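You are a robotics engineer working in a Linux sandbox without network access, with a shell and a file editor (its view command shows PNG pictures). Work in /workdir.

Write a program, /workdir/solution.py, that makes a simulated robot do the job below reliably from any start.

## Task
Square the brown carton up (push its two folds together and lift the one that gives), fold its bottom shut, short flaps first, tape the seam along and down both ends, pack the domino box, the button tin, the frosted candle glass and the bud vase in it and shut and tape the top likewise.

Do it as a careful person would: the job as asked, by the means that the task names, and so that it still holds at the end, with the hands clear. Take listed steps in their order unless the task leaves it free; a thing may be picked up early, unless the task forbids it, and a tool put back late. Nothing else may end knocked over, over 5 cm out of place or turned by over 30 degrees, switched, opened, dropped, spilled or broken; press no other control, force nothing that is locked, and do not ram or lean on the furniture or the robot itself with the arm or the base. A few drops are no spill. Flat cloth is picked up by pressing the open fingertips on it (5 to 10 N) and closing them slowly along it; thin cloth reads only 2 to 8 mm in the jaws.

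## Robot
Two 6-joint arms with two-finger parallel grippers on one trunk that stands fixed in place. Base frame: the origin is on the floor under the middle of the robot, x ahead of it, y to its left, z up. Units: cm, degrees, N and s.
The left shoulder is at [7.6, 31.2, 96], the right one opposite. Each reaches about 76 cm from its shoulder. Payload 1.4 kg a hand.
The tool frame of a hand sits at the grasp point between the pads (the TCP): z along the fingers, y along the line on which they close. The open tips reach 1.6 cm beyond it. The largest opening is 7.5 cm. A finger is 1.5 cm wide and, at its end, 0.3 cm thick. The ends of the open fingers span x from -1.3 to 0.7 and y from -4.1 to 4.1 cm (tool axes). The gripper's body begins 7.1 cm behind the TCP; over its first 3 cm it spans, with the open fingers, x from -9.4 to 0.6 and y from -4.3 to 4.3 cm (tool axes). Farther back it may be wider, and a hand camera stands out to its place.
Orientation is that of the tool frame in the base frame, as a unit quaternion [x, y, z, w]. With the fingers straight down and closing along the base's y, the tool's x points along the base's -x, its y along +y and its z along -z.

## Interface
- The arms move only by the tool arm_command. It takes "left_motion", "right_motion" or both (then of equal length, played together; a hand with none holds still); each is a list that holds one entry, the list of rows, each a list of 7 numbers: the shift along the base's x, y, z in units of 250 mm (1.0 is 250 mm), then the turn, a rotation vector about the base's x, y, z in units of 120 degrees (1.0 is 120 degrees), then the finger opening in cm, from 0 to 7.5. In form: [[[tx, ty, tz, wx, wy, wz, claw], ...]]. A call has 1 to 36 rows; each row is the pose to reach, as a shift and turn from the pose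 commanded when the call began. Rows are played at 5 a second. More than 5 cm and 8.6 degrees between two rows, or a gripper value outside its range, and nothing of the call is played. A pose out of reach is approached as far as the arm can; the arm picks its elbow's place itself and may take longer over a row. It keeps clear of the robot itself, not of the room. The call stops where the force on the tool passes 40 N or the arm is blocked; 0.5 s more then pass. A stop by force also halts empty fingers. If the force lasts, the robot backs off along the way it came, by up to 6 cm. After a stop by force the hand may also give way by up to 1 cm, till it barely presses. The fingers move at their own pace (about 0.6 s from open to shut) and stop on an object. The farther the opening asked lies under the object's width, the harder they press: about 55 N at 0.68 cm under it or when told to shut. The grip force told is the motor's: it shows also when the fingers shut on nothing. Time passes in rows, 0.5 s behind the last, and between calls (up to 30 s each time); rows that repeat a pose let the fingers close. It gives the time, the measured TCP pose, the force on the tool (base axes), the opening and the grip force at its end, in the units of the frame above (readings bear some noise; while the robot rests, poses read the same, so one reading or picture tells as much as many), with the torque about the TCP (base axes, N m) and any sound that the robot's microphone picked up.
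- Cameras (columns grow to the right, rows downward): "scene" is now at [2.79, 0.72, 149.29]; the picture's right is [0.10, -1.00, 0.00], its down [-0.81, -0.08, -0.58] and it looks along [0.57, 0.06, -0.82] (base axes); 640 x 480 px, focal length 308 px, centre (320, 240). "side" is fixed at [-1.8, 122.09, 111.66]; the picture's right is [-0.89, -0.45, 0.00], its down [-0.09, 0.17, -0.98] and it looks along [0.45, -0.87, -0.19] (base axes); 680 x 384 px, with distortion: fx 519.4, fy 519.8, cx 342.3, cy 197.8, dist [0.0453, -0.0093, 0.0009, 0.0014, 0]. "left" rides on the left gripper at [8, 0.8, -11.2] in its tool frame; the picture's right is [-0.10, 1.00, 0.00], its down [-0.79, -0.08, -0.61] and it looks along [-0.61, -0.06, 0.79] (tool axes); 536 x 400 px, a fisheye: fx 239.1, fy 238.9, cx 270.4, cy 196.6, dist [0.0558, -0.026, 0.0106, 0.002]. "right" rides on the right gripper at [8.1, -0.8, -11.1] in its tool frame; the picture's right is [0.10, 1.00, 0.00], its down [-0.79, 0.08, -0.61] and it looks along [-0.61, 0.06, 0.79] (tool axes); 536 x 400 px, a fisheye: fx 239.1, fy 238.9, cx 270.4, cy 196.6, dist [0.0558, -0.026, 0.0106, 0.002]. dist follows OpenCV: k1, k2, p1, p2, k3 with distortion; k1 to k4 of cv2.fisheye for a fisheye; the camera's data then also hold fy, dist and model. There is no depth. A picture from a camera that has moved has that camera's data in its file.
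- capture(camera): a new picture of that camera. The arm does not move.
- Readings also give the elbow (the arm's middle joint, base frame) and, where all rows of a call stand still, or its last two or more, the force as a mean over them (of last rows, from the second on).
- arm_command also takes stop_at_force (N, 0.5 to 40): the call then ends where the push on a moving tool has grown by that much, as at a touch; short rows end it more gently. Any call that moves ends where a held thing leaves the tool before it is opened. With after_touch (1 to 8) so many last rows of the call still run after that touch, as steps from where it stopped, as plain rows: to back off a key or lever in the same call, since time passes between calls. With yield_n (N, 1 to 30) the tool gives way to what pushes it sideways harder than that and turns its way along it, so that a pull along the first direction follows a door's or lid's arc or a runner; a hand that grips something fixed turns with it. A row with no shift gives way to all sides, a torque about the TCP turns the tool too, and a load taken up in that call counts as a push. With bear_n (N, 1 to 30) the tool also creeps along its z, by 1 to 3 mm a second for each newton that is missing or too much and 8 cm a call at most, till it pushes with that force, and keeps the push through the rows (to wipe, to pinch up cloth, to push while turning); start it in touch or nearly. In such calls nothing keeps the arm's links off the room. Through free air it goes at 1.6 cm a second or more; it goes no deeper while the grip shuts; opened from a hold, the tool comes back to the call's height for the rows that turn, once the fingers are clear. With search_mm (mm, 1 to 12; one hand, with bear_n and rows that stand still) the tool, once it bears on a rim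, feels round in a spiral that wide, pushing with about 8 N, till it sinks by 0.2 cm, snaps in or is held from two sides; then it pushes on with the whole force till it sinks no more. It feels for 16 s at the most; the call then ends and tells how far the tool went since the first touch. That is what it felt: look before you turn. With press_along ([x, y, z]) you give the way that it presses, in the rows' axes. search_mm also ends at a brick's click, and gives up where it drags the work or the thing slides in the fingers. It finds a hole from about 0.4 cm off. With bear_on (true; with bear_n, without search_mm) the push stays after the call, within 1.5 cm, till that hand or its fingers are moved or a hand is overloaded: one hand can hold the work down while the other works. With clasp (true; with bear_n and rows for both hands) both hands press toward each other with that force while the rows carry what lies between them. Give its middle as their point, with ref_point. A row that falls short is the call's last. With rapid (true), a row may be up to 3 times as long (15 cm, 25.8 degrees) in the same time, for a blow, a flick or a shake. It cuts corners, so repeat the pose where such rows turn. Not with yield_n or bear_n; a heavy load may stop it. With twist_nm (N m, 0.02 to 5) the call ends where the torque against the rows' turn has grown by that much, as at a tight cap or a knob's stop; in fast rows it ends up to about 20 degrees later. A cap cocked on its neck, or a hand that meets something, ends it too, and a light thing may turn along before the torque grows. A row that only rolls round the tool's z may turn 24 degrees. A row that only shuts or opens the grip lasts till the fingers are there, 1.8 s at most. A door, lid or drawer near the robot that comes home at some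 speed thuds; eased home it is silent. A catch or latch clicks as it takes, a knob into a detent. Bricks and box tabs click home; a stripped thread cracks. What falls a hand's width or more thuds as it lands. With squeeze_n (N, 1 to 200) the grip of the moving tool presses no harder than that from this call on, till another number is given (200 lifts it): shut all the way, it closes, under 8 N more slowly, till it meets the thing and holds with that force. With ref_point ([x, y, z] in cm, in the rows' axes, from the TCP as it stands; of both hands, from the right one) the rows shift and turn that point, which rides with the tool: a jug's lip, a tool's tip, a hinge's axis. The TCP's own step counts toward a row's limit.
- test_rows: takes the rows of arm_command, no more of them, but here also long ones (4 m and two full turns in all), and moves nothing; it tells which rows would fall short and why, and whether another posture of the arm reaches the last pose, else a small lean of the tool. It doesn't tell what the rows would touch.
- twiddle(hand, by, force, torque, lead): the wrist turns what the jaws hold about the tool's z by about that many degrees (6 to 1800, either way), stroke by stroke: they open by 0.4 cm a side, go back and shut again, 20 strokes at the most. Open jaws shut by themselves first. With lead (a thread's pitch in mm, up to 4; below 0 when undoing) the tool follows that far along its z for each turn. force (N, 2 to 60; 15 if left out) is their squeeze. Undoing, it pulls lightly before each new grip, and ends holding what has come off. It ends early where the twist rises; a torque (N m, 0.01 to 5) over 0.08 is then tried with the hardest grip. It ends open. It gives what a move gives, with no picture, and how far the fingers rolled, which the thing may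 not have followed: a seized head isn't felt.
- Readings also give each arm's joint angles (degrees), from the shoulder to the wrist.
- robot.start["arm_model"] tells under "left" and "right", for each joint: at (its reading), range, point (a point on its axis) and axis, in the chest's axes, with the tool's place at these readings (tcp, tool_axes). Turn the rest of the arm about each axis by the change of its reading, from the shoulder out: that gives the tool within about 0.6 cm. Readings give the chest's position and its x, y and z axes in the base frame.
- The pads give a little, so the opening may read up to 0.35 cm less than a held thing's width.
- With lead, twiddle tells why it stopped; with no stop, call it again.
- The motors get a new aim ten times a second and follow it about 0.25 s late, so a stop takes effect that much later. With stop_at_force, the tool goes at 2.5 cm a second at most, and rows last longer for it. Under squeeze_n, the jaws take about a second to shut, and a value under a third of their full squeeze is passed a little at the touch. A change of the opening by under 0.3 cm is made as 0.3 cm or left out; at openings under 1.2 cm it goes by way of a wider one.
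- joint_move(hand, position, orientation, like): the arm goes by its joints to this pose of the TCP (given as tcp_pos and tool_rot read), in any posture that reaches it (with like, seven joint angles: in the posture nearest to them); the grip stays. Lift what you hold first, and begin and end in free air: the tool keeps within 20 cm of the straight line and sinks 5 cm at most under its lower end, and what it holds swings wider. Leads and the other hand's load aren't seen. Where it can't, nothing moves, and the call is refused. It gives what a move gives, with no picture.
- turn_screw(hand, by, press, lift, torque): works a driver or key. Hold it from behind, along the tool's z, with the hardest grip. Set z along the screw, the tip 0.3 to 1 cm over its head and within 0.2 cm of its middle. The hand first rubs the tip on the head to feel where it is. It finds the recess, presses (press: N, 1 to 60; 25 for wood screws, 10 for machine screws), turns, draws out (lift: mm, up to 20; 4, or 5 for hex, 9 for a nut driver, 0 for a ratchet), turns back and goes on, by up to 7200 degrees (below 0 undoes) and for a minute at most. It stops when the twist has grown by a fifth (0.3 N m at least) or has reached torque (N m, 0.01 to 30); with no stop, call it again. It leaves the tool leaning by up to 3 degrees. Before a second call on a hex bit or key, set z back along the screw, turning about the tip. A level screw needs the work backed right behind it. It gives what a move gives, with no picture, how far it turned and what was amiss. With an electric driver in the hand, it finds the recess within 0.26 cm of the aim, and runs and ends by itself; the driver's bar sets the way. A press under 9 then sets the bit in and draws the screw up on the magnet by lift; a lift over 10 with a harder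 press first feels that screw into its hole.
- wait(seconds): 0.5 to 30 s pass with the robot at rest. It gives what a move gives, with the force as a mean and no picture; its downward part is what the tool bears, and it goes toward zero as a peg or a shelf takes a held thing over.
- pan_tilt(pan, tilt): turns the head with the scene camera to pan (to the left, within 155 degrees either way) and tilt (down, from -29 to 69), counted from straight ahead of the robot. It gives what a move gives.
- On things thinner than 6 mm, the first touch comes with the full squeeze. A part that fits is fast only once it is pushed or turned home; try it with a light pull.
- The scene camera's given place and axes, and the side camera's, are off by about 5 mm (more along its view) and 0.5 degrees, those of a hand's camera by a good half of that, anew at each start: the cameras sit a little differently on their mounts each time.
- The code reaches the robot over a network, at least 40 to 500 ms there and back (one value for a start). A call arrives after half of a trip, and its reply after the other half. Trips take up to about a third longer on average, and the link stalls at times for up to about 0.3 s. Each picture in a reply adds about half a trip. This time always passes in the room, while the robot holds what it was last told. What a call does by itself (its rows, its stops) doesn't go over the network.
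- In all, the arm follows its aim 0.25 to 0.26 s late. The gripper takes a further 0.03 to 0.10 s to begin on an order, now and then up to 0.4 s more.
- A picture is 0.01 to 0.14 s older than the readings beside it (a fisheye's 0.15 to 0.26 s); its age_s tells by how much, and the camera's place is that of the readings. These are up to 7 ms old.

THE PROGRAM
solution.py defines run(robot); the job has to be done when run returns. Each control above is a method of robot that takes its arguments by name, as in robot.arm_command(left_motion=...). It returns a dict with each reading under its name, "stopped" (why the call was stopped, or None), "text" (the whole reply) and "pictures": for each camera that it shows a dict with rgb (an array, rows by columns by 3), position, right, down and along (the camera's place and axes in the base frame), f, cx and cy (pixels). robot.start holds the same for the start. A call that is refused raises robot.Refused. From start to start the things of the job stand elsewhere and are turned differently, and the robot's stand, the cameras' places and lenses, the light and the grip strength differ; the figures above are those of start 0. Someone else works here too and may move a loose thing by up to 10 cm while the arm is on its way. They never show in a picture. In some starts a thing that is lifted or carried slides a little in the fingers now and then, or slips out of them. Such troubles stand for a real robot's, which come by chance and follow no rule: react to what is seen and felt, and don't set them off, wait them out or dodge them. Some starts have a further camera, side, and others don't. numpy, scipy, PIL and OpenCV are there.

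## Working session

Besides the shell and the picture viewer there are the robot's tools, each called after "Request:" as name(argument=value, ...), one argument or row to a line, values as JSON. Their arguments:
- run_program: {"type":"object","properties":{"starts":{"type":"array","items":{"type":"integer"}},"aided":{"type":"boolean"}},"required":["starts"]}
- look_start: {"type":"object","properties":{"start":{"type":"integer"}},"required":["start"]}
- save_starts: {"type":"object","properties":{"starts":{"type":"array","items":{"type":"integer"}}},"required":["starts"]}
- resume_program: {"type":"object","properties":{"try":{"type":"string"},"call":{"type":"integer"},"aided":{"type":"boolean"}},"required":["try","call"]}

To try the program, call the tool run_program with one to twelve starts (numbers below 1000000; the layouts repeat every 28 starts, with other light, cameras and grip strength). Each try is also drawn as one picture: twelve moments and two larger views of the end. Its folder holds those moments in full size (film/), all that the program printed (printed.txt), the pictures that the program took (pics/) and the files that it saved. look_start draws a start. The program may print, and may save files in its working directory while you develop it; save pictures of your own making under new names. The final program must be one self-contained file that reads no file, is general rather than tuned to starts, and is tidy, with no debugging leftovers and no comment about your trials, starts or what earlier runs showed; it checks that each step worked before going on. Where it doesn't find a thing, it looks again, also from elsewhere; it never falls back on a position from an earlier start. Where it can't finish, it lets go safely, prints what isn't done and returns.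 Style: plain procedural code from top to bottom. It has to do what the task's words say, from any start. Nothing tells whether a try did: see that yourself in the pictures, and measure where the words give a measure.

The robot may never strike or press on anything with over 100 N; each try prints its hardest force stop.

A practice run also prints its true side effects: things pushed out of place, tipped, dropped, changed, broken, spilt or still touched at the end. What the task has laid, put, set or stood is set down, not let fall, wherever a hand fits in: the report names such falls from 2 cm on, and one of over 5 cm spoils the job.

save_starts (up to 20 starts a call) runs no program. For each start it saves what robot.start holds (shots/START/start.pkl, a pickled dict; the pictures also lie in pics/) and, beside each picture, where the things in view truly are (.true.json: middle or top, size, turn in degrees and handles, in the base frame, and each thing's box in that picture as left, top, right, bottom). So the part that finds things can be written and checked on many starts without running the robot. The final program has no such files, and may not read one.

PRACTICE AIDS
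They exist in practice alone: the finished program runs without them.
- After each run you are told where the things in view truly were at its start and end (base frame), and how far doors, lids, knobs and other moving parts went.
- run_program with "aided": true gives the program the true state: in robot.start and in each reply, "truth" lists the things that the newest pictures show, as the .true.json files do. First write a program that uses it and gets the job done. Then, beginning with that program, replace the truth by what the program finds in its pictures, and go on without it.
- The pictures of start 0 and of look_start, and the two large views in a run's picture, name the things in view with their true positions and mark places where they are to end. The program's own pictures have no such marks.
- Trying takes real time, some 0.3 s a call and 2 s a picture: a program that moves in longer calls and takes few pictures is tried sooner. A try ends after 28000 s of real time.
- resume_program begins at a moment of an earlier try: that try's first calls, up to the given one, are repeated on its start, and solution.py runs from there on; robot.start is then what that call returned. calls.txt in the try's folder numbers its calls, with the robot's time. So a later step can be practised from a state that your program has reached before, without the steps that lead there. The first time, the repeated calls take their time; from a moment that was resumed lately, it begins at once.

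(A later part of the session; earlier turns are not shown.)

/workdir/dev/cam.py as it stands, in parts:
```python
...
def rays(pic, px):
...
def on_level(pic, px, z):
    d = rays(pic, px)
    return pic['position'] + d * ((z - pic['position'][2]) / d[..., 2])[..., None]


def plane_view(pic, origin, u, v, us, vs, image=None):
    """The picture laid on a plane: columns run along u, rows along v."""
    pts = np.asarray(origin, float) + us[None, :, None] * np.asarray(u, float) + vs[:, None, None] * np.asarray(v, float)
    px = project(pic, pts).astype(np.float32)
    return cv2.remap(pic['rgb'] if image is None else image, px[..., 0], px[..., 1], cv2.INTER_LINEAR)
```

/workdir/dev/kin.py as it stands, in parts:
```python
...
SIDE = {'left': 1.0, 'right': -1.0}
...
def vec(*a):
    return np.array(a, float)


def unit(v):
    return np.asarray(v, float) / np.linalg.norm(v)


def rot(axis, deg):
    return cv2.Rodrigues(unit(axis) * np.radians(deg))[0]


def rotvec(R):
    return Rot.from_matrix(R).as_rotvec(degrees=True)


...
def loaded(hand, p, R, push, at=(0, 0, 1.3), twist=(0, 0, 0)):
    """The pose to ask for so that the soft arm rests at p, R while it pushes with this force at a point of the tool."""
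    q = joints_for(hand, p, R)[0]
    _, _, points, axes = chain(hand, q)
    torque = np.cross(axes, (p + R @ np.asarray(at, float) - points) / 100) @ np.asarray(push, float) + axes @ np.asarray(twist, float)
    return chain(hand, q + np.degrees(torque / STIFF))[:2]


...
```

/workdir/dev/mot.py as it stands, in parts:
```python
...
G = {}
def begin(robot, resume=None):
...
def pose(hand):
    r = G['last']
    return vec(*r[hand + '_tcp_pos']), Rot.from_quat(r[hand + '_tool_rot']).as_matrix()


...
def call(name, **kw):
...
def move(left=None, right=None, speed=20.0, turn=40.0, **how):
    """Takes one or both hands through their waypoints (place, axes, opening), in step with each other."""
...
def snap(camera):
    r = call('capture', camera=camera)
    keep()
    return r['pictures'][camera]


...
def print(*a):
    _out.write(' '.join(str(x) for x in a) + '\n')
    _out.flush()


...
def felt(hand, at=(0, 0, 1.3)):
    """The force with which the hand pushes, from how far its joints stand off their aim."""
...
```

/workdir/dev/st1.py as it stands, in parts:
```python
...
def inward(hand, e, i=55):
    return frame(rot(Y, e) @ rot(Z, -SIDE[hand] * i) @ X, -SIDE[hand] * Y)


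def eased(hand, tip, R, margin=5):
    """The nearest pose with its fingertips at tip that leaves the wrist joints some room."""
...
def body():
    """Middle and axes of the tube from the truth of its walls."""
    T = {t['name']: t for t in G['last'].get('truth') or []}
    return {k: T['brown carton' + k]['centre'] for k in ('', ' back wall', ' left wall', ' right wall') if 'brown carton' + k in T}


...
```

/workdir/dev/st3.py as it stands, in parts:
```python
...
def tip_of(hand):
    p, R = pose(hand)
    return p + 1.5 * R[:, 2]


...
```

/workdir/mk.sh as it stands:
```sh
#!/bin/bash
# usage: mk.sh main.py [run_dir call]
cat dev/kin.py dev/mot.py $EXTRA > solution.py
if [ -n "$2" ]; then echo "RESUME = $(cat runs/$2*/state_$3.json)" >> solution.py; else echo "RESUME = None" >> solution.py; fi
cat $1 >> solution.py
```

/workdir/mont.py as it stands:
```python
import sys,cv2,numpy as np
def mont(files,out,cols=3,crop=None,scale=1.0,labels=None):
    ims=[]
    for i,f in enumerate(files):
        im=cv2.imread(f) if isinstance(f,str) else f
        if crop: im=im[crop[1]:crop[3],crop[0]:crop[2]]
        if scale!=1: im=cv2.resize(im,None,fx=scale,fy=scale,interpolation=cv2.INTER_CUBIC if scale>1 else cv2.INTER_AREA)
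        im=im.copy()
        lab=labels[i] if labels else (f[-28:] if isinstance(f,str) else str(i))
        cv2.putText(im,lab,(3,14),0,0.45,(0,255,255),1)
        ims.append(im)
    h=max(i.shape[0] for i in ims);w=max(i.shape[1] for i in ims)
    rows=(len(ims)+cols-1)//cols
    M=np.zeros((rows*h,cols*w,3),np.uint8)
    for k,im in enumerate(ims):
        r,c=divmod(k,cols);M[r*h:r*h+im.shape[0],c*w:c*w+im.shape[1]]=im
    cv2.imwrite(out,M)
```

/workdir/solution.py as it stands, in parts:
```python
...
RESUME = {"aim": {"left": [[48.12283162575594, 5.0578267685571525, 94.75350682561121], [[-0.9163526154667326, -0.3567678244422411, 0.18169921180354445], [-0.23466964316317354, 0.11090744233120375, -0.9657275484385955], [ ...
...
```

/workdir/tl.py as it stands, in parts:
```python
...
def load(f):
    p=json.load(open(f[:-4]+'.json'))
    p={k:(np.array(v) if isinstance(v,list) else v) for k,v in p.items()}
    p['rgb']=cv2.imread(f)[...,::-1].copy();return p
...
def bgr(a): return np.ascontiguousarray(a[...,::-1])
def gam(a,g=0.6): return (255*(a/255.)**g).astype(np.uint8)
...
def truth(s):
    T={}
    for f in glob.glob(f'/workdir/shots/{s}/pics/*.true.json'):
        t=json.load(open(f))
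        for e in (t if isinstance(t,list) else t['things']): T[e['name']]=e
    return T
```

View /workdir/start0/pics/000_scene.png

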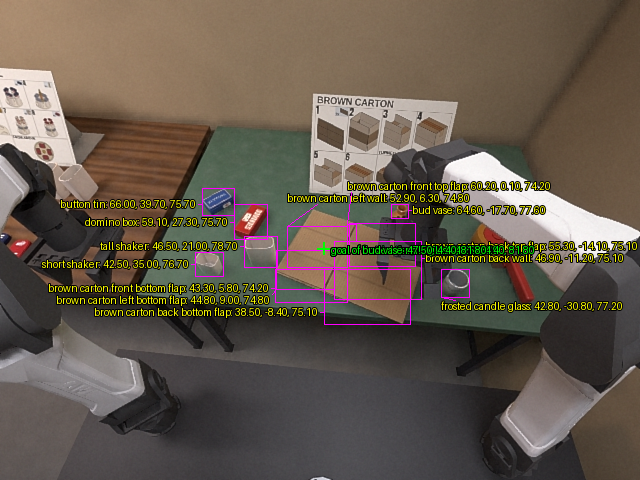

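```bash
cd /workdir; for r in 075 076 077; do echo == $r; sed -e 's/ \+/ /g' -e 's/\[ /[/g' -e 's/\. / /g' runs/${r}_start30/log.txt | tail -22 | cut -c1-210; done | tail -48
cat > dev/main.py <<'EOF'
def run(robot):
    begin(robot, RESUME)
    snap('scene')
    c = vec(49.05, -1.5, 85.8)
    def hands(at, yaw, turned, gap, push, i=55):
        Q = rot(Z, yaw)
        return {h: (*loaded(h, *eased(h, at + s * gap * Q[:, 1], Q @ inward(h, 22 + turned, i)), -s * push * Q[:, 1] + 0.06 * min(push, 10) * Z), 5) for h, s in SIDE.items()}
    def report(tag):
        b = body()
        m = (vec(*b['']) + b[' back wall']) / 2
        y = unit(vec(*b[' back wall']) - b[''])
        x = unit(m - b[' left wall'])
        Q = np.column_stack([x, y, np.cross(x, y)])
        tips = [(Q.T @ (tip_of(h) + s * 2.6 * pose(h)[1][:, 1] - m)).round(1) for h in SIDE for s in (1, -1)]
        print('REP', tag, G['last']['time'], m.round(1), rotvec(Q).round(0), *tips, felt('left').round(0), felt('right').round(0))
        return m[2] > 88
    report('start')
    for k in range(4):
        call('wait', seconds=2); report('wait')
EOF
EXTRA="dev/st1.py dev/st2.py dev/st3.py dev/gun0.py dev/st4.py" ./mk.sh dev/main.py 076 176
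```

```text
 red tape gun c=[52.5, -44.3, 76.9] y=50.0 t=0
#172 t=302.2 | L p[52.2 12.6 99.8] e[0.3 0.2 0.9] r[1 -1 1.] F[-2 0 1.] g4.96/0 | R p[45 -15.4 97.9] e[0.4 -0.4 -1.1] r[0 3 -1.] F[3 -1 -2.] g5.00/0 
#173 t=303.8 | L p[51.4 10.8 90.1] e[-0.1 0.3 0.7] r[-0 0 -1.] F[1 0 2.] g4.96/0 | R p[44.7 -13.2 89.1] e[-0.4 -0.1 -0.3] r[-0 2 0.] F[-0 -1 3.] g5.00/0 
{'': [47.0, -8.9, 86.6], ' back wall': [51.1, 5.9, 86.6], ' left wall': [38.2, 1.4, 86.6], ' right wall': [59.8, -4.4, 86.6]}
#174 t=306.2 | L p[50.4 7.6 90.1] e[2.3 2.6 0.1] r[1 -2 6.] F[4 9 1.] g4.96/0 | R p[45.4 -10.2 90.1] e[0.8 -2.2 -0.8] r[-1 2 -5.] F[-4 -9 2.] g5.00/1 
{'': [47.1, -9.1, 86.9], ' back wall': [51.0, 5.7, 86.6], ' left wall': [38.2, 1.1, 86.8], ' right wall': [59.9, -4.4, 86.8]}
#175 t=307.8 | L p[50.1 7.6 94.9] e[2 2.5 -1.6] r[1 -1 6.] F[2 8 -3.] g4.96/1 | R p[45.2 -10.2 95.4] e[0.7 -2.2 -1.9] r[-2 3 -5.] F[-2 -8 -2.] g5.00/0 
{'': [46.8, -9.2, 92.0], ' back wall': [50.6, 5.7, 91.3], ' left wall': [37.8, 1.0, 91.8], ' right wall': [59.5, -4.5, 91.5]}
#176 t=310.3 | L p[47.8 3.7 96 ] e[-0.2 0.1 -1.3] r[-1 -0 -1.] F[0 -1 -3.] g4.96/0 | R p[48.4 -9.7 97.4] e[0.2 -0 0.2] r[-1 -2 -1.] F[-5 1 -1.] g5.00/0 
{'': [46.4, -11.5, 86.6], ' back wall': [45.6, 3.8, 86.6], ' left wall': [34.8, -4.5, 86.6], ' right wall': [57.2, -3.1, 86.6]}
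#177 t=312.9 | L p[49.8 3.4 94.6] e[0.4 -0.2 1.2] r[-1 -3 0.] F[-6 -0 0.] g4.96/1 | R p[50 -9.5 94.4] e[0.3 0.1 1.2] r[0 -3 0.] F[-6 1 1.] g5.00/0 
{'': [46.5, -11.5, 86.6], ' back wall': [45.6, 3.9, 86.6], ' left wall': [34.8, -4.5, 86.6], ' right wall': [57.2, -3.1, 86.6]}
#179 t=315.4 | L p[51 3.6 94.5] e[1.5 0 7.8] r[-10 -6 1.] F[-4 4 14.] g4.90/0 | R p[51.3 -9.5 94.3] e[1.6 0 7.9] r[9 -5 -3.] F[-2 -4 15.] g4.93/0 
{' back wall': [46.5, 3.8, 87.5], ' left wall': [35.9, -4.5, 88.4], ' right wall': [58.1, -3.1, 86.6]}
#180 t=317.8 | L p[50.7 8.8 87.6] e[0.4 -0.4 0.8] r[-1 -1 1.] F[0 -0 0.] g4.96/0 | R p[51.9 -14.6 93.1] e[1.6 0.6 6.3] r[9 -6 -4.] F[-5 0 10.] g4.96/0 
{' back wall': [47.1, 1.3, 88.6], ' left wall': [36.4, -7.0, 87.5], ' right wall': [58.7, -5.5, 87.5]}
#181 t=319.3 | L p[50 13.8 99.1] e[0 -0.4 -0.8] r[-1 2 0.] F[1 -1 -1.] g4.96/0 | R p[50.2 -20.2 99.3] e[0.2 0 -0.6] r[1 2 -1.] F[1 -0 -1.] g5.00/0 
{' back wall': [46.9, 5.0, 86.6], ' left wall': [36.2, -3.4, 86.6], ' right wall': [58.5, -2.0, 86.6]}
 wall 89.6 bot FBLR 90 90 90 90 top - 0 0 0 C I [47.3, -2.7, 91.1] 4.0
== 076
{'': [47.4, -10.0, 86.6], ' back wall': [46.9, 5.4, 86.6], ' left wall': [36.0, -2.7, 86.6]} 2.0
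#184 t=324.1 | L p[35.6 29.4 99.7] e[0.6 -0.6 -0.3] r[-1 0 2.] F[4 0 1.] g5.95/0 
OUT OF REACH right -1 [81 9 176 -82 125 -69.]
#185 t=331.9 | R p[24.4 -3.5 89.1] e[0.1 0.2 -0.7] r[0 2 0.] F[1 2 -2.] g7.51/0 
#186 t=333.1 | R p[21.3 -6.9 93.4] e[-0.1 0.7 -0.6] r[0 1 3.] F[0 1 -3.] g7.51/0 
OUT OF REACH right -2 [93 16 176 -90 151 -74.]
#187 t=334.3 | R p[21.5 -7.6 91.6] e[0 0 0.] r[0 0 0.] F[-1 0 3.] g7.51/0 ["right hand out of reach, approached as far as the arm can: row 3 (row 3: the arm would meet the robot's body; short by 1.7 cm and 5.0 
 wall 89.6 bot FBLR 90 90 90 90 top - 5 0 - C [42.5, 6.0, 86.6] 1.0 90 I [42.3, 13.7, 91.1] 1.0
#188 t=338.3 | R p[21.5 -7.6 91.6] e[0 0 -0.] r[1 0 -0.] F[-0 -0 2.] g0.00/31 
 wall 89.6 bot FBLR 90 90 90 90 top - 5 0 - C [42.5, 6.0, 86.6] 1.0 90 I [42.3, 13.7, 91.1] 1.0
#189 t=339.8 | R p[26.6 -3.5 93.4] e[0 -0.8 0.1] r[1 -0 -2.] F[-1 -1 -4.] g0.00/30 
{'': [42.5, 6.0, 86.6], ' back wall': [42.2, 21.4, 86.6], ' left wall': [31.2, 13.4, 86.6]}
#190 t=342.4 | R p[36.1 -6.6 100.1] e[0.2 0.1 0.5] r[1 -2 -0.] F[-3 -3 -1.] g0.00/30 
{'': [42.5, 6.0, 86.6], ' back wall': [42.2, 21.4, 86.6], ' left wall': [31.2, 13.4, 86.6]}
#192 t=345.1 | R p[43.2 -15.3 94.6] e[-0.8 -0.7 -0.4] r[-1 0 -0.] F[-4 -2 -1.] g0.00/30 
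{'': [42.5, 6.0, 86.6], ' back wall': [42.2, 21.4, 86.6], ' left wall': [31.2, 13.4, 86.6]}
#193 t=347.5 | R p[43.9 -14.4 89.1] e[-0.1 -0 0.7] r[2 0 -1.] F[1 -0 2.] g0.00/30 
{'': [42.5, 6.0, 86.6], ' back wall': [42.2, 21.4, 86.6], ' left wall': [31.2, 13.4, 86.6]}
 wall 89.6 bot FBLR 90 90 90 90 top -5 5 - - C [42.5, 6.0, 86.6] 1.0 90 I [42.3, 13.7, 91.1] 1.0
#194 t=349.1 | R p[44.1 -14.3 89.2] e[0.1 0.1 0.8] r[2 -1 -0.] F[1 -1 2.] g4.01/0 
#195 t=350.4 | R p[44.2 -14.2 95.4] e[0.2 0.1 -0.9] r[1 -0 -0.] F[0 -0 -2.] g4.01/0 
 wall 89.6 bot FBLR 90 90 90 90 top -5 5 - - C [42.5, 6.0, 86.6] 1.0 90 I [42.3, 13.7, 91.1] 1.0
== 077
REP start [49.2 -1.6 93.2] [-0 -0 -14.] [-1 8.2 -1.8] [0.9 8.2 3 ] [0.5 -8 2.9] [-1.4 -7.9 -1.9] [-3 -9 -0.] [3 9 0.]
#178 t=309.4 | L p[50.3 7.6 93.4] e[2 2.6 -1.7] r[1 1 6.] F[2 7 -4.] g4.96/0 | R p[45.5 -10.4 93.8] e[0.8 -2.3 -2.1] r[-2 2 -6.] F[-2 -7 -5.] g5.00/0 
REP 8 [49 -1.8 92.1] [2 8 -12.] [-1.1 8.1 -1.7] [1 8.1 3.1] [-0.2 -8 3.8] [-2.1 -7.9 -1.1] [-2 -9 1.] [3 11 0.]
#179 t=310.4 | L p[50.4 7.6 93.8] e[2 2.6 -1.4] r[1 -1 5.] F[1 9 -3.] g4.96/0 | R p[45.7 -10.2 93.9] e[0.8 -2.1 -2.2] r[-4 1 -5.] F[-3 -8 -3.] g5.00/0 
REP 16 [47 -1.2 86.6] [0 0 -14.] [0.3 8.1 4.6] [3.4 8.1 8.7] [3.1 -7.8 8.9] [0.1 -7.8 4.7] [-2 -9 -0.] [2 8 1.]
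```

Request:
resume_program(
  try="076_start30",
  call=176,
  aided=true,
)

```text
start 30: the program ran to its end; ended at 319 s after 5 calls; force stops 0; side effects: sold carton is still touched; sold carton back is still touched; picture: runs/078_start30/film.png
truly, at the start (base frame, cm): brown carton middle [45.9, 0.6, 74.2], turned -94.0 degrees; domino box middle [76.9, 38.0, 75.7], turned -177.0 degrees; brown carton inside top [41.4, 0.9, 81.8], turned -94.0 degrees; button tin middle [66.2, 24.9, 75.7], turned 152.0 degrees; frosted candle glass middle [71.4, -9.8, 77.2], turned 155.0 degrees; bud vase middle [73.3, -26.9, 77.6], turned -66.0 degrees; brown carton back bottom flap middle [35.9, -13.7, 75.1], turned to 0.0 degrees (shut 90.0, open 0.0); brown carton front bottom flap middle [37.0, 1.2, 74.2], turned to 0.0 degrees (shut 90.0, open 0.0); brown carton left bottom flap middle [37.6, 4.7, 74.8], turned to 0.0 degrees (shut 90.0, open 0.0); short shaker middle [42.5, 40.0, 76.7], turned -101.0 degrees; brown carton back wall middle [44.7, -14.4, 75.1], turned to 178.0 degrees (shut 90.0, open 0.0); brown carton left wall middle [46.1, 4.1, 74.8], turned to 2.0 degrees (shut 90.0, open 0.0); tall shaker middle [46.5, 26.0, 78.7], turned -81.0 degrees; brown carton back top flap middle [53.6, -15.0, 75.1], turned to 0.0 degrees (shut 90.0, open 0.0); brown carton front top flap middle [54.7, -0.1, 74.2], turned to 0.0 degrees (shut 90.0, open 0.0); brown carton left top flap middle [54.6, 3.4, 74.8], turned to 0.0 degrees (shut 90.0, open 0.0)
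truly, at the end (base frame, cm): brown carton middle [47.2, -9.1, 93.0], turned -14.0 degrees; domino box middle [76.9, 38.0, 75.7], turned -177.0 degrees; brown carton inside top [49.1, -1.7, 97.5], turned -14.0 degrees; button tin middle [66.2, 24.9, 75.7], turned 152.0 degrees; frosted candle glass middle [71.4, -9.8, 77.2], turned 155.0 degrees; bud vase middle [73.3, -26.9, 77.6], turned -66.0 degrees; brown carton back wall middle [50.9, 5.8, 93.0], turned to 90.4 degrees (shut 90.0, open 0.0); brown carton back bottom flap middle [50.1, 2.1, 98.0], turned to 90.3 degrees (shut 90.0, open 0.0); brown carton front bottom flap middle [48.2, -5.4, 98.1], turned to 90.2 degrees (shut 90.0, open 0.0); brown carton front top flap middle [47.2, -9.1, 84.1], turned to 1.0 degrees (shut 90.0, open 0.0); brown carton back top flap middle [50.8, 5.7, 84.1], turned to 0.5 degrees (shut 90.0, open 0.0); brown carton left bottom flap middle [42.0, 0.0, 97.7], turned to 90.0 degrees (shut 90.0, open 0.0); brown carton right bottom flap middle [56.3, -3.4, 97.6], turned to 90.0 degrees (shut 90.0, open 0.0); brown carton left wall middle [38.2, 1.0, 93.1], turned to 89.6 degrees (shut 90.0, open 0.0); brown carton left top flap middle [38.1, 1.0, 84.6], turned to 0.0 degrees (shut 90.0, open 0.0); tall shaker middle [46.5, 26.0, 78.7], turned -81.0 degrees
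truly, parts that move: brown carton back bottom flap turns from 90 (shut) to 0 (open) degrees: 0 at the start, 0 to 90.3 on the way, 90.3 at the end; brown carton front bottom flap turns from 90 (shut) to 0 (open) degrees: 0 at the start, 0 to 90.2 on the way, 90.2 at the end; brown carton left bottom flap turns from 90 (shut) to 0 (open) degrees: 0 at the start, 0 to 90 on the way, 90 at the end; brown carton back wall turns from 90 (shut) to 0 (open) degrees: 178 at the start, 90.4 to 178 on the way, 90.4 at the end; brown carton left wall turns from 90 (shut) to 0 (open) degrees: 2 at the start, 2 to 89.6 on the way, 89.6 at the end; brown carton back top flap turns from 90 (shut) to 0 (open) degrees: 0 at the start, 0 to 0.5 on the way, 0.5 at the end; brown carton front top flap turns from 90 (shut) to 0 (open) degrees: 0 at the start, 0 to 1 on the way, 1 at the end; brown carton left top flap turns from 90 (shut) to 0 (open) degrees: 0 at the start, 0 to 0 on the way, 0 at the end
```

```bash
cd /workdir; ./lg 8 200
```

```text
REP start 308.3 [49.2 -1.6 93.2] [-0 -0 -14] [-1 8.2 -1.8] [0.9 8.2 3] [0.5 -8 2.9] [-1.4 -7.9 -1.9] [-3 -9 -0] [3 9 0]
REP wait 310.9 [49.2 -1.6 93] [-0 1 -14] [-1.1 8.1 -1.8] [0.8 8.1 3] [0.4 -8 2.9] [-1.5 -7.9 -1.9] [-2 -9 0] [3 9 1]
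REP wait 313.5 [49 -1.6 93] [-0 1 -14] [-1 8.2 -1.8] [0.9 8.1 3] [0.5 -8 2.9] [-1.4 -7.9 -1.9] [-2 -9 0] [3 9 1]
REP wait 316.1 [49 -1.6 93] [0 1 -14] [-1 8.1 -1.9] [0.9 8.2 3] [0.6 -8 2.9] [-1.4 -7.9 -1.9] [-2 -9 0] [3 9 1]
REP wait 318.6 [49 -1.6 93] [0 1 -14] [-1 8.1 -1.9] [0.9 8.1 3] [0.5 -8 2.9] [-1.4 -7.9 -1.9] [-2 -9 0] [3 9 0]
```

```bash
cd /workdir; cat > dev/main.py <<'EOF'
def run(robot):
    begin(robot, RESUME)
    snap('scene')
    c = vec(49.05, -1.5, 93.8)
    def hands(at, yaw, turned, gap, push, i=55):
        Q = rot(Z, yaw)
        return {h: (*loaded(h, *eased(h, at + s * gap * Q[:, 1], Q @ inward(h, 22 + turned, i)), -s * push * Q[:, 1] + 0.06 * min(push, 10) * Z), 5) for h, s in SIDE.items()}
    def report(tag):
        b = body()
        m = (vec(*b['']) + b[' back wall']) / 2
        y = unit(vec(*b[' back wall']) - b[''])
        x = unit(m - b[' left wall'])
        Q = np.column_stack([x, y, np.cross(x, y)])
        tips = [(Q.T @ (tip_of(h) + s * 2.6 * pose(h)[1][:, 1] - m)).round(1) for h in SIDE for s in (1, -1)]
        print('REP', tag, G['last']['time'], m.round(1), rotvec(Q).round(0), *tips, felt('left').round(0), felt('right').round(0))
        return m[2] > 88
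    report('start')
    for t in (0, 4, 8, 12, 16, 20, 30, 45, 60, 75, 90):
        move(**hands(c + 2 * Z, -15, t, 8.2, 20), speed=8, turn=25)
        if not report(t): break
    snap('scene')
EOF
EXTRA="dev/st1.py dev/st2.py dev/st3.py dev/gun0.py dev/st4.py" ./mk.sh dev/main.py 076 176
```

```text
(no output)
```

Request:
resume_program(
  try="076_start30",
  call=176,
  aided=true,
)

```text
start 30: the program ran to its end; ended at 312 s after 6 calls; force stops 0; side effects: none; picture: runs/079_start30/film.png
truly, at the start (base frame, cm): brown carton middle [45.9, 0.6, 74.2], turned -94.0 degrees; domino box middle [76.9, 38.0, 75.7], turned -177.0 degrees; brown carton inside top [41.4, 0.9, 81.8], turned -94.0 degrees; button tin middle [66.2, 24.9, 75.7], turned 152.0 degrees; frosted candle glass middle [71.4, -9.8, 77.2], turned 155.0 degrees; bud vase middle [73.3, -26.9, 77.6], turned -66.0 degrees; brown carton back bottom flap middle [35.9, -13.7, 75.1], turned to 0.0 degrees (shut 90.0, open 0.0); brown carton front bottom flap middle [37.0, 1.2, 74.2], turned to 0.0 degrees (shut 90.0, open 0.0); brown carton left bottom flap middle [37.6, 4.7, 74.8], turned to 0.0 degrees (shut 90.0, open 0.0); short shaker middle [42.5, 40.0, 76.7], turned -101.0 degrees; brown carton back wall middle [44.7, -14.4, 75.1], turned to 178.0 degrees (shut 90.0, open 0.0); brown carton left wall middle [46.1, 4.1, 74.8], turned to 2.0 degrees (shut 90.0, open 0.0); tall shaker middle [46.5, 26.0, 78.7], turned -81.0 degrees; brown carton back top flap middle [53.6, -15.0, 75.1], turned to 0.0 degrees (shut 90.0, open 0.0); brown carton front top flap middle [54.7, -0.1, 74.2], turned to 0.0 degrees (shut 90.0, open 0.0); brown carton left top flap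 middle [54.6, 3.4, 74.8], turned to 0.0 degrees (shut 90.0, open 0.0)
truly, at the end (base frame, cm): brown carton middle [43.5, -10.2, 86.6], turned -14.0 degrees; domino box middle [76.9, 38.0, 75.7], turned -177.0 degrees; brown carton inside top [45.4, -2.8, 91.1], turned -14.0 degrees; button tin middle [66.2, 24.9, 75.7], turned 152.0 degrees; frosted candle glass middle [71.4, -9.8, 77.2], turned 155.0 degrees; bud vase middle [73.3, -26.9, 77.6], turned -66.0 degrees; brown carton back bottom flap middle [46.4, 1.0, 91.7], turned to 90.3 degrees (shut 90.0, open 0.0); brown carton front bottom flap middle [44.4, -6.5, 91.7], turned to 90.2 degrees (shut 90.0, open 0.0); brown carton left bottom flap middle [38.3, -1.0, 91.3], turned to 90.0 degrees (shut 90.0, open 0.0); brown carton back wall middle [47.4, 4.7, 86.6], turned to 90.6 degrees (shut 90.0, open 0.0); brown carton right bottom flap middle [52.6, -4.5, 91.3], turned to 90.0 degrees (shut 90.0, open 0.0); brown carton left wall middle [34.6, 0.0, 86.6], turned to 89.4 degrees (shut 90.0, open 0.0); brown carton back top flap middle [47.4, 4.6, 77.8], turned to 0.4 degrees (shut 90.0, open 0.0); brown carton front top flap middle [43.5, -10.1, 77.8], turned to 1.8 degrees (shut 90.0, open 0.0); brown carton left top flap middle [34.6, 0.0, 78.2], turned to 0.0 degrees (shut 90.0, open 0.0); tall shaker middle [46.5, 26.0, 78.7], turned -81.0 degrees
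truly, parts that move: brown carton back bottom flap turns from 90 (shut) to 0 (open) degrees: 0 at the start, 0 to 90.3 on the way, 90.3 at the end; brown carton front bottom flap turns from 90 (shut) to 0 (open) degrees: 0 at the start, 0 to 90.2 on the way, 90.2 at the end; brown carton left bottom flap turns from 90 (shut) to 0 (open) degrees: 0 at the start, 0 to 90 on the way, 90 at the end; brown carton back wall turns from 90 (shut) to 0 (open) degrees: 178 at the start, 90.4 to 178 on the way, 90.6 at the end; brown carton left wall turns from 90 (shut) to 0 (open) degrees: 2 at the start, 2 to 89.6 on the way, 89.4 at the end; brown carton back top flap turns from 90 (shut) to 0 (open) degrees: 0 at the start, 0 to 0.8 on the way, 0.4 at the end; brown carton front top flap turns from 90 (shut) to 0 (open) degrees: 0 at the start, 0 to 1.8 on the way, 1.8 at the end; brown carton left top flap turns from 90 (shut) to 0 (open) degrees: 0 at the start, 0 to 0 on the way, 0 at the end
```

```bash
cd /workdir; ./lg 30 200 | grep REP
```

```text
REP start 308.3 [49.2 -1.6 93.2] [-0 -0 -14] [-1 8.2 -1.8] [0.9 8.2 3] [0.5 -8 2.9] [-1.4 -7.9 -1.9] [-3 -9 -0] [3 9 0]
REP 0 309.7 [48.8 -1.6 94.5] [-1 1 -15] [-1.1 7.9 -1.8] [0.8 7.9 3] [0.4 -7.8 2.9] [-1.5 -7.7 -1.9] [-5 -18 1] [5 19 1]
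REP 4 310.4 [48.7 -1.7 94.3] [-0 5 -14] [-1.2 7.9 -1.7] [0.7 7.9 3.1] [0.3 -7.7 2.9] [-1.6 -7.7 -1.9] [-5 -17 0] [5 19 0]
REP 8 311.2 [48.8 -1.7 94.1] [2 9 -12] [-1.2 7.8 -1.7] [0.8 7.9 3.1] [-0 -7.8 3.8] [-1.9 -7.7 -1] [-4 -18 1] [5 19 0]
REP 12 312.0 [46 -1.8 86.6] [0 0 -15] [-0.6 5.2 6.9] [2.3 5 11.2] [2 -4.5 12.4] [-0.7 -4.7 8] [-3 -6 2] [-1 5 2]
```

```bash
cd /workdir; python - <<'EOF'
s=open('dev/main.py').read()
i=s.index("    for t in (0, 4")
s=s[:i]+'''    for d, t in (((0, 0, 2), 0), ((0, 4, 2), 0), ((0, -4, 2), 0), ((-4, 0, 5), 0), ((0, 0, 2), -4), ((0, 0, 2), -8), ((0, 0, 2), -14), ((0, 0, 2), -20), ((0, 0, 2), 0), ((0, 0, 2), 5), ((0, 0, 2), 7), ((0, 0, 2), 9), ((0, 0, 2), 11), ((0, 0, 2), 13), ((0, 0, 2), 20)):
        move(**hands(c + d, -15, t, 8.2, 15), speed=8, turn=25)
        if not report((d, t)): break
    snap('scene')
'''
open('dev/main.py','w').write(s)
EOF
EXTRA="dev/st1.py dev/st2.py dev/st3.py dev/gun0.py dev/st4.py" ./mk.sh dev/main.py 076 176
```

```text
(no output)
```

Request:
resume_program(
  try="076_start30",
  call=176,
  aided=true,
)

```text
start 30: the program ran to its end; ended at 326 s after 17 calls; force stops 0; side effects: sold carton back is still touched; picture: runs/080_start30/film.png
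truly, at the start (base frame, cm): brown carton middle [45.9, 0.6, 74.2], turned -94.0 degrees; domino box middle [76.9, 38.0, 75.7], turned -177.0 degrees; brown carton inside top [41.4, 0.9, 81.8], turned -94.0 degrees; button tin middle [66.2, 24.9, 75.7], turned 152.0 degrees; frosted candle glass middle [71.4, -9.8, 77.2], turned 155.0 degrees; bud vase middle [73.3, -26.9, 77.6], turned -66.0 degrees; brown carton back bottom flap middle [35.9, -13.7, 75.1], turned to 0.0 degrees (shut 90.0, open 0.0); brown carton front bottom flap middle [37.0, 1.2, 74.2], turned to 0.0 degrees (shut 90.0, open 0.0); brown carton left bottom flap middle [37.6, 4.7, 74.8], turned to 0.0 degrees (shut 90.0, open 0.0); short shaker middle [42.5, 40.0, 76.7], turned -101.0 degrees; brown carton back wall middle [44.7, -14.4, 75.1], turned to 178.0 degrees (shut 90.0, open 0.0); brown carton left wall middle [46.1, 4.1, 74.8], turned to 2.0 degrees (shut 90.0, open 0.0); tall shaker middle [46.5, 26.0, 78.7], turned -81.0 degrees; brown carton back top flap middle [53.6, -15.0, 75.1], turned to 0.0 degrees (shut 90.0, open 0.0); brown carton front top flap middle [54.7, -0.1, 74.2], turned to 0.0 degrees (shut 90.0, open 0.0); brown carton left top flap middle [54.6, 3.4, 74.8], turned to 0.0 degrees (shut 90.0, open 0.0)
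truly, at the end (base frame, cm): brown carton middle [49.5, -10.0, 92.6], turned 5.0 degrees; domino box middle [76.9, 38.0, 75.7], turned -177.0 degrees; brown carton inside top [50.7, -3.5, 98.5], turned 5.0 degrees; button tin middle [66.2, 24.9, 75.7], turned 152.0 degrees; frosted candle glass middle [71.4, -9.8, 77.2], turned 155.0 degrees; bud vase middle [73.3, -26.9, 77.6], turned -66.0 degrees; brown carton back wall middle [49.4, 5.0, 96.1], turned to 90.4 degrees (shut 90.0, open 0.0); brown carton back bottom flap middle [50.9, 0.1, 100.0], turned to 90.3 degrees (shut 90.0, open 0.0); brown carton front bottom flap middle [50.9, -7.4, 98.2], turned to 90.2 degrees (shut 90.0, open 0.0); brown carton front top flap middle [47.0, -8.0, 84.3], turned to 1.0 degrees (shut 90.0, open 0.0); brown carton back top flap middle [46.9, 6.9, 87.8], turned to 0.5 degrees (shut 90.0, open 0.0); brown carton left bottom flap middle [43.7, -4.1, 100.7], turned to 90.0 degrees (shut 90.0, open 0.0); brown carton left wall middle [38.7, -3.4, 97.4], turned to 89.6 degrees (shut 90.0, open 0.0); brown carton right bottom flap middle [57.8, -3.0, 96.7], turned to 90.0 degrees (shut 90.0, open 0.0); brown carton left top flap middle [36.3, -1.5, 89.5], turned to 0.0 degrees (shut 90.0, open 0.0); tall shaker middle [46.5, 26.0, 78.7], turned -81.0 degrees
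truly, parts that move: brown carton back bottom flap turns from 90 (shut) to 0 (open) degrees: 0 at the start, 0 to 90.3 on the way, 90.3 at the end; brown carton front bottom flap turns from 90 (shut) to 0 (open) degrees: 0 at the start, 0 to 90.2 on the way, 90.2 at the end; brown carton left bottom flap turns from 90 (shut) to 0 (open) degrees: 0 at the start, 0 to 90 on the way, 90 at the end; brown carton back wall turns from 90 (shut) to 0 (open) degrees: 178 at the start, 90.4 to 178 on the way, 90.4 at the end; brown carton left wall turns from 90 (shut) to 0 (open) degrees: 2 at the start, 2 to 89.6 on the way, 89.6 at the end; brown carton back top flap turns from 90 (shut) to 0 (open) degrees: 0 at the start, 0 to 0.5 on the way, 0.5 at the end; brown carton front top flap turns from 90 (shut) to 0 (open) degrees: 0 at the start, 0 to 1 on the way, 1 at the end; brown carton left top flap turns from 90 (shut) to 0 (open) degrees: 0 at the start, 0 to 0 on the way, 0 at the end
```

```bash
cd /workdir; ./lg 40 200 | grep REP
```

```text
REP start 308.3 [49.2 -1.6 93.2] [-0 -0 -14] [-1 8.2 -1.8] [0.9 8.2 3] [0.5 -8 2.9] [-1.4 -7.9 -1.9] [-3 -9 -0] [3 9 0]
REP ((0, 0, 2), 0) 309.4 [48.9 -1.6 94.8] [-0 1 -14] [-1.2 8 -1.8] [0.8 8 3] [0.4 -7.9 3] [-1.5 -7.8 -1.9] [-3 -14 0] [5 15 0]
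REP ((0, 4, 2), 0) 310.6 [48.8 2.6 94.8] [-7 1 -27] [-1.9 8.1 -2.1] [0.4 8.1 2.5] [0.6 -7.9 2.9] [-1.4 -7.8 -1.9] [-7 -11 2] [9 17 -1]
REP ((0, -4, 2), 0) 312.4 [49 -6.7 95.4] [9 -3 3] [-1.6 8 -2.9] [0.6 8 1.8] [0.5 -7.8 3.5] [-1.6 -7.7 -1.3] [1 -14 1] [-6 10 3]
REP ((-4, 0, 5), 0) 314.0 [45.8 -2.6 99.2] [4 -3 -4] [-1.6 8 -2.9] [0.6 8 1.9] [0.1 -7.9 3.4] [-1.9 -7.8 -1.5] [-2 -12 -1] [1 13 0]
REP ((0, 0, 2), -4) 315.6 [49 -2.7 96.4] [5 -5 -2] [-1.6 8 -2.9] [0.6 8 1.8] [-0.2 -7.8 2.3] [-2.4 -7.8 -2.4] [-1 -13 0] [5 18 1]
REP ((0, 0, 2), -8) 316.4 [49.2 -2.7 97] [4 -11 -2] [-1.6 8 -2.9] [0.5 8 1.8] [-0.2 -7.8 2.1] [-2.5 -7.7 -2.6] [-1 -13 0] [3 16 1]
REP ((0, 0, 2), -14) 317.3 [49.4 -2.7 97.1] [2 -17 -1] [-1.6 7.9 -3] [0.6 8 1.7] [0 -7.8 2.5] [-2.2 -7.7 -2.2] [-1 -12 0] [1 14 1]
REP ((0, 0, 2), -20) 318.3 [49.2 -2.6 97.1] [1 -22 -0] [-1.6 8 -3] [0.6 8 1.7] [0.2 -7.8 2.8] [-1.9 -7.7 -1.9] [-1 -13 1] [1 14 0]
REP ((0, 0, 2), 0) 320.1 [49 -2.8 95] [6 -1 -1] [-1.6 8.1 -2.8] [0.5 8 1.9] [0.1 -7.7 3.3] [-1.8 -7.6 -1.5] [1 -13 1] [1 15 1]
REP ((0, 0, 2), 5) 321.2 [48.9 -2.8 95] [8 3 1] [-1.6 8 -2.8] [0.6 8 1.9] [-0.1 -7.8 3.1] [-2 -7.7 -1.7] [1 -13 1] [-1 14 2]
REP ((0, 0, 2), 7) 322.0 [49.1 -2.8 95] [9 5 1] [-1.6 8 -2.8] [0.5 8 1.9] [-0.2 -7.7 3] [-2.2 -7.7 -1.9] [1 -13 0] [-2 12 3]
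REP ((0, 0, 2), 9) 322.8 [49.1 -2.8 95] [9 6 2] [-1.5 8 -2.9] [0.6 8 1.9] [-0.3 -7.7 2.7] [-2.3 -7.7 -2.1] [1 -13 -0] [-2 12 3]
REP ((0, 0, 2), 11) 323.6 [49.1 -2.8 95.1] [10 8 2] [-1.6 8 -2.8] [0.6 8 1.9] [-0.4 -7.8 2.6] [-2.4 -7.7 -2.2] [1 -13 -1] [-2 12 3]
REP ((0, 0, 2), 13) 324.4 [49.2 -2.8 95] [11 11 2] [-1.6 8 -2.7] [0.6 8 2] [-0.5 -7.7 2.4] [-2.5 -7.7 -2.4] [1 -13 -0] [-3 11 4]
REP ((0, 0, 2), 20) 325.4 [49.6 -2.7 95.8] [14 16 4] [-1.6 7.9 -2.8] [0.6 8 2] [-0.8 -7.7 1.6] [-2.9 -7.7 -3.2] [0 -12 -2] [-5 9 5]
```

```bash
cd /workdir
cat > /tmp/a.py <<'EOF'
from tl import *
for s in range(28):
    T=truth(s)
    f=lambda n:('%5.1f %5.1f %4d'%(*T[n]['centre'][:2],T[n].get('yaw',0))) if n in T else ' '*16
    print('%2d'%s,*[f(n)+' |' for n in ('brown carton','tall shaker','domino box','button tin','frosted candle glass','bud vase')])
EOF
./py /tmp/a.py; cat dev/map3.py
```

```text
 0  51.7   3.0 -109 |  46.5  21.0  -81 |  59.1  27.3  164 |  66.0  39.7  -44 |  42.8 -30.8  -21 |  64.6 -17.7 -165 |
 1  33.3   4.8  -94 |  31.5  26.0  -81 |  46.7  23.7   36 |  60.7  35.5 -139 |  56.8 -15.4   36 |  49.5 -27.3  168 |
 2  45.9   0.6  -94 |  46.5  26.0  -81 |  76.9  38.0 -177 |  66.2  24.9  152 |  71.4  -9.8  155 |  73.3 -26.9  -66 |
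 3  34.5   5.5  -90 |  31.5  26.0  -81 |  55.8  20.7 -171 |  54.7  30.5  125 |  54.8  -4.5  -79 |  51.6 -26.7  -38 |
 4  30.2  -5.4  -66 |  31.5  26.0  -81 |  64.3  27.1  155 |  54.3  15.8  -42 |  53.7 -10.8 -112 |  56.2 -21.0   88 |
 5  40.0   0.5  -64 |  41.5  26.0  -81 |  59.5  24.2   39 |  51.2  42.5  -45 |  64.0   0.1   93 |  61.6 -25.0   88 |
 6  46.4  -4.3  -82 |  46.5  26.0  -81 |  64.8  27.9  166 |  64.5  39.4   34 |  64.4   0.4  -70 |  70.5 -11.4 -121 |
 7  48.5  -1.9  -95 |  46.5  16.0  -81 |  53.7  20.5  -93 |  70.5   0.8   29 |  43.0 -36.8  110 |  72.8 -19.4  -68 |
 8  45.1  -1.6  -64 |  46.5  21.0  -81 |  53.4  36.6  164 |  70.7   3.8   74 |  65.8 -30.7   18 |  69.1  -7.2   29 |
 9                  |  41.5  26.0  -81 |  63.1  34.8 -136 |  67.3   9.0   12 |  65.8  -6.9  120 |  49.0 -24.7  -51 |
10  50.0  -5.0 -105 |  46.5  21.0  -81 |  69.4  21.9  158 |  70.5   1.9 -127 |  61.6 -31.9 -142 |  71.4  -8.1  104 |
11  44.5   5.5  -90 |  41.5  26.0  -81 |  62.5  42.6  -31 |  64.8   2.6   48 |  64.9 -15.9 -169 |  55.8 -23.1 -168 |
12  47.5  -5.3  -76 |  46.5  21.0  -81 |  63.3  32.9  -40 |  60.3  17.9 -137 |  71.1 -24.0  -95 |  70.8 -14.0 -142 |
13  49.2  -6.9 -101 |  46.5  21.0  -81 |  63.2  26.3  -28 |  68.8   7.1  -26 |  69.7  -9.1 -125 |  68.3 -19.2   23 |
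14  45.3  -4.1   10 |  41.5  26.0  -81 |  54.1  39.3   99 |  53.9  19.6   -8 |  59.5 -23.2  123 |  44.8 -22.7  128 |
15  39.5   5.5  -90 |  36.5  26.0  -81 |  47.0  43.0   43 |  58.7  15.3  113 |  57.9  -3.8 -149 |  46.5 -23.7 -178 |
16                  |  36.5  26.0  -81 |  47.6  49.4   21 |  60.1  -0.5  -79 |  48.5 -28.7   81 |  58.4 -19.9  131 |
17  34.5   5.5  -90 |  31.5  26.0  -81 |  41.5  46.7   94 |  52.8  45.1  -53 |  57.6 -26.7 -100 |  50.8  -2.7   90 |
18  44.5   5.5  -90 |  41.5  26.0  -81 |  64.1  21.8   92 |  56.9  26.6   89 |  38.8 -24.4  -18 |  61.8  -2.9  -26 |
19  49.5  -4.5  -90 |  46.5  16.0  -81 |  53.4  31.6  -55 |  66.3  23.3   60 |  68.0 -36.0   98 |  66.4 -12.7 -132 |
20  48.6 -13.8  -81 |  46.5  16.0  -81 |  56.6  27.9   -8 |  58.5  14.8   -2 |  64.7   5.1 -133 |  69.9 -25.3 -152 |
21  34.5   5.5  -84 |  31.5  26.0  -81 |  38.8  24.7   98 |  56.6  -3.7  161 |  59.2 -23.2  133 |  29.1 -25.7 -125 |
22                  |  31.5  26.0  -81 |  54.4  31.1  -58 |  54.2  14.6 -144 |  55.0 -20.2  -23 |  46.9 -23.5  163 |
23  38.4  -2.7 -112 |  31.5  26.0  -81 |  54.3  48.5  -58 |  59.3   9.0  -89 |  61.7 -22.0  114 |  52.8 -26.7  152 |
24  40.6  -2.0  -92 |  31.5  26.0  -81 |  59.4  44.1   19 |  53.4  25.0 -127 |  56.3 -10.8  169 |  64.1 -27.6  114 |
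25  50.1  -3.2  -80 |  46.5  21.0  -81 |  65.6  23.6  105 |  52.6  40.2  147 |  63.8 -30.5 -110 |  41.0 -33.1  114 |
26                  |  41.5  26.0  -81 |  60.6  24.4  113 |  66.3   4.5  160 |  43.1 -25.7  138 |  65.0 -12.4  -91 |
27  44.4   3.3  -58 |  41.5  26.0  -81 |  73.3  36.3   21 |  66.5  18.6  119 |  69.2  -3.7  108 |  57.2 -27.2  -42 |
from dev.map2 import *
import dev.map2 as M
def setgrip(u,tilt,base):
    M.GRIP=vec(u,-1.72,-0.7); M.BACK=rot(Y,-tilt)@base
    M.COM=M.BACK.T@(vec(3.0,-0.5,0)-M.GRIP); M.AT=M.BACK.T@(M.ROLLER-M.GRIP)
def rooms(mid,yaw,show=False):
    A=rot(Z,yaw);a=A[:,1]
    P=lambda l,u,th,H=0,V=0: M.gun_aim(mid+l*a+u*Z,a,th,H*a-V*Z)[:2]
    N=lambda l,u,th: M.gun_pose(mid+l*a+u*Z,a,th)
    S=[P(-15.5,0.5,84),P(-15.5,8,75),P(-12.6,0.5,84,7),P(-12.6,7,84,5)]
    E=[P(9,6.7,45,0,6),P(12.6,5,40,-7),P(12.6,0.5,40,-7),P(14,0.5,50),N(12.6,0.5,40)]
    if show:
        for p in S+E: q,r=joints_for('right',*p); print(q.round(0),round(r),p[0].round(0))
    bd=min(body(np.vstack([hand_balls('right',*n,2.2)[:-7],gun_balls(*n)])) for n in (N(12.6,5,40),N(12.6,0.5,40)))
    return min(joints_for('right',*p)[1] for p in S),min(joints_for('right',*p)[1] for p in E),bd
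if __name__=='__main__':
  rooms(vec(46,0,79.45),80,True)
  for name,base in (('rev',DOWN@rot(Z,180)),('nat',DOWN)):
    for u in (-5.3,):
      for tilt in (-20,0,15,30,45):
        setgrip(u,tilt,base)
        print(name,u,'tilt',tilt,'z',M.BACK[:,2].round(2),' | '.join('%3d %3d %2d/%3d %3d'%(*rooms(vec(46,0,79.45),yaw),*rooms(vec(46,0,86.6),yaw)[:2]) for yaw in (50,60,70,80,90,100)))
```

```bash
cd /workdir; ls shots/3/pics shots/1/pics shots/4/pics shots/17/pics shots/21/pics | tr '\n' ' '; cat > /tmp/a.py <<'EOF'
from tl import *
ims=[]
for s in (3,1,17,21):
    for c in ('scene','side'):
        f=glob.glob(f'shots/{s}/pics/*{c}.png')
        if f and len(ims)<4: ims.append(bgr(gam(load(f[0])['rgb'],0.8)))
mont(ims,'v/a.png',2)
EOF
./py /tmp/a.py
```

```text
shots/1/pics: 000_left.json 000_left.png 000_left.true.json 000_right.json 000_right.png 000_right.true.json 000_scene.json 000_scene.png 000_scene.true.json 000_side.json 000_side.png 000_side.true.json  shots/17/pics: 000_left.json 000_left.png 000_left.true.json 000_right.json 000_right.png 000_right.true.json 000_scene.json 000_scene.png 000_scene.true.json 000_side.json 000_side.png 000_side.true.json  shots/21/pics: 000_left.json 000_left.png 000_left.true.json 000_right.json 000_right.png 000_right.true.json 000_scene.json 000_scene.png 000_scene.true.json 000_side.json 000_side.png 000_side.true.json  shots/3/pics: 000_left.json 000_left.png 000_left.true.json 000_right.json 000_right.png 000_right.true.json 000_scene.json 000_scene.png 000_scene.true.json 000_side.json 000_side.png 000_side.true.json  shots/4/pics: 000_left.json 000_left.png 000_left.true.json 000_right.json 000_right.png 000_right.true.json 000_scene.json 000_scene.png 000_scene.true.json 000_side.json 000_side.png 000_side.true.json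 
```

View /workdir/v/a.png

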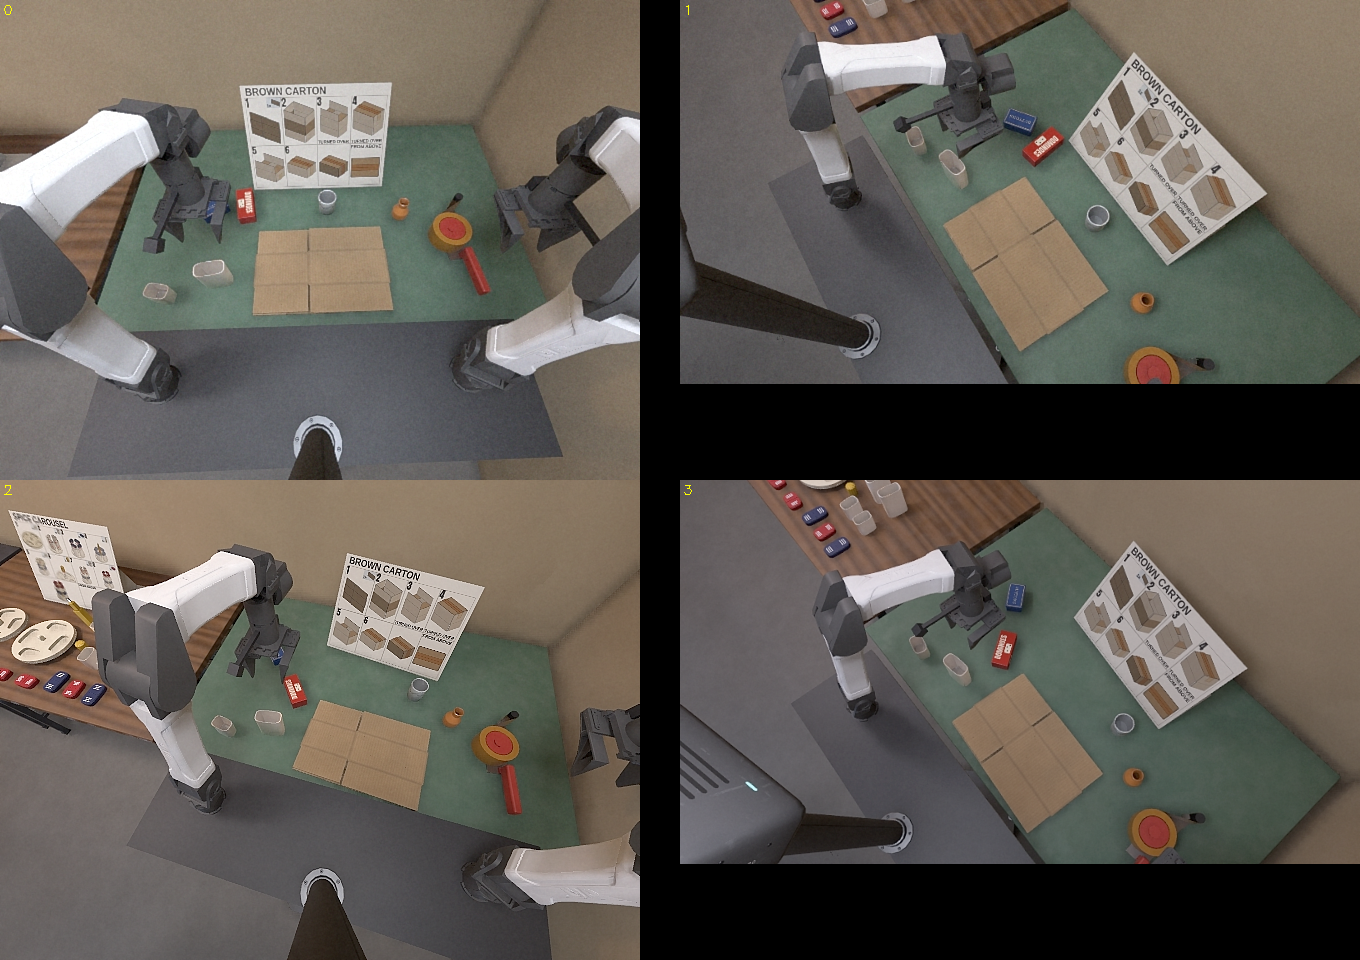

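```bash
cd /workdir; cat > /tmp/a.py <<'EOF'
from tl import *
def tri(ps,pxs):
    M=np.zeros((3,3));b=np.zeros(3)
    for p,px in zip(ps,pxs):
        d=rays(p,px);P=np.eye(3)-np.outer(d,d);M+=P;b+=P@p['position']
    return np.linalg.solve(M,b)
a=load('shots/3/pics/000_scene.png');b=load('shots/3/pics/000_side.png')
for p,q in (((240,86),(453,53)),((391,82),(587,194)),((254,190),(390,140)),((382,186),(489,264))):
    print(tri((a,b),(p,q)), on_level(a,p,74))
a=load('shots/1/pics/000_scene.png');b=load('shots/1/pics/000_side.png')
for p,q in (((348,74),(454,62)),((484,108),(567,187)),((328,167),(394,142)),((446,200),(480,248))):
    print(tri((a,b),(p,q)), on_level(a,p,74))
ims=[]
for s in range(28):
    p=load(f'shots/{s}/pics/000_scene.png')
    im=plane_view(p,vec(0,0,74),-Y,-X,np.arange(-60,65,0.45),np.arange(-100,-15,0.45))
    ims.append(bgr(gam(im,0.8)))
mont(ims,'v/a.png',6)
EOF
./py /tmp/a.py
```

```text
[ 77.64  19.15 101.18] [120.8  30.1  74. ]
[ 78.87 -23.05 100.4 ] [121.39 -35.29  74.  ]
[63.3  19.55 74.34] [63.56 19.62 74.  ]
[ 63.36 -22.99  74.57] [ 63.78 -23.2   74.  ]
[ 85.17  16.01 100.56] [131.56  23.99  74.  ]
[ 81.11 -25.49  99.54] [122.75 -39.64  74.  ]
[68.91 17.11 75.51] [70.59 17.94 74.  ]
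[ 63.24 -23.94  78.66] [ 66.9  -26.06  74.  ]
```

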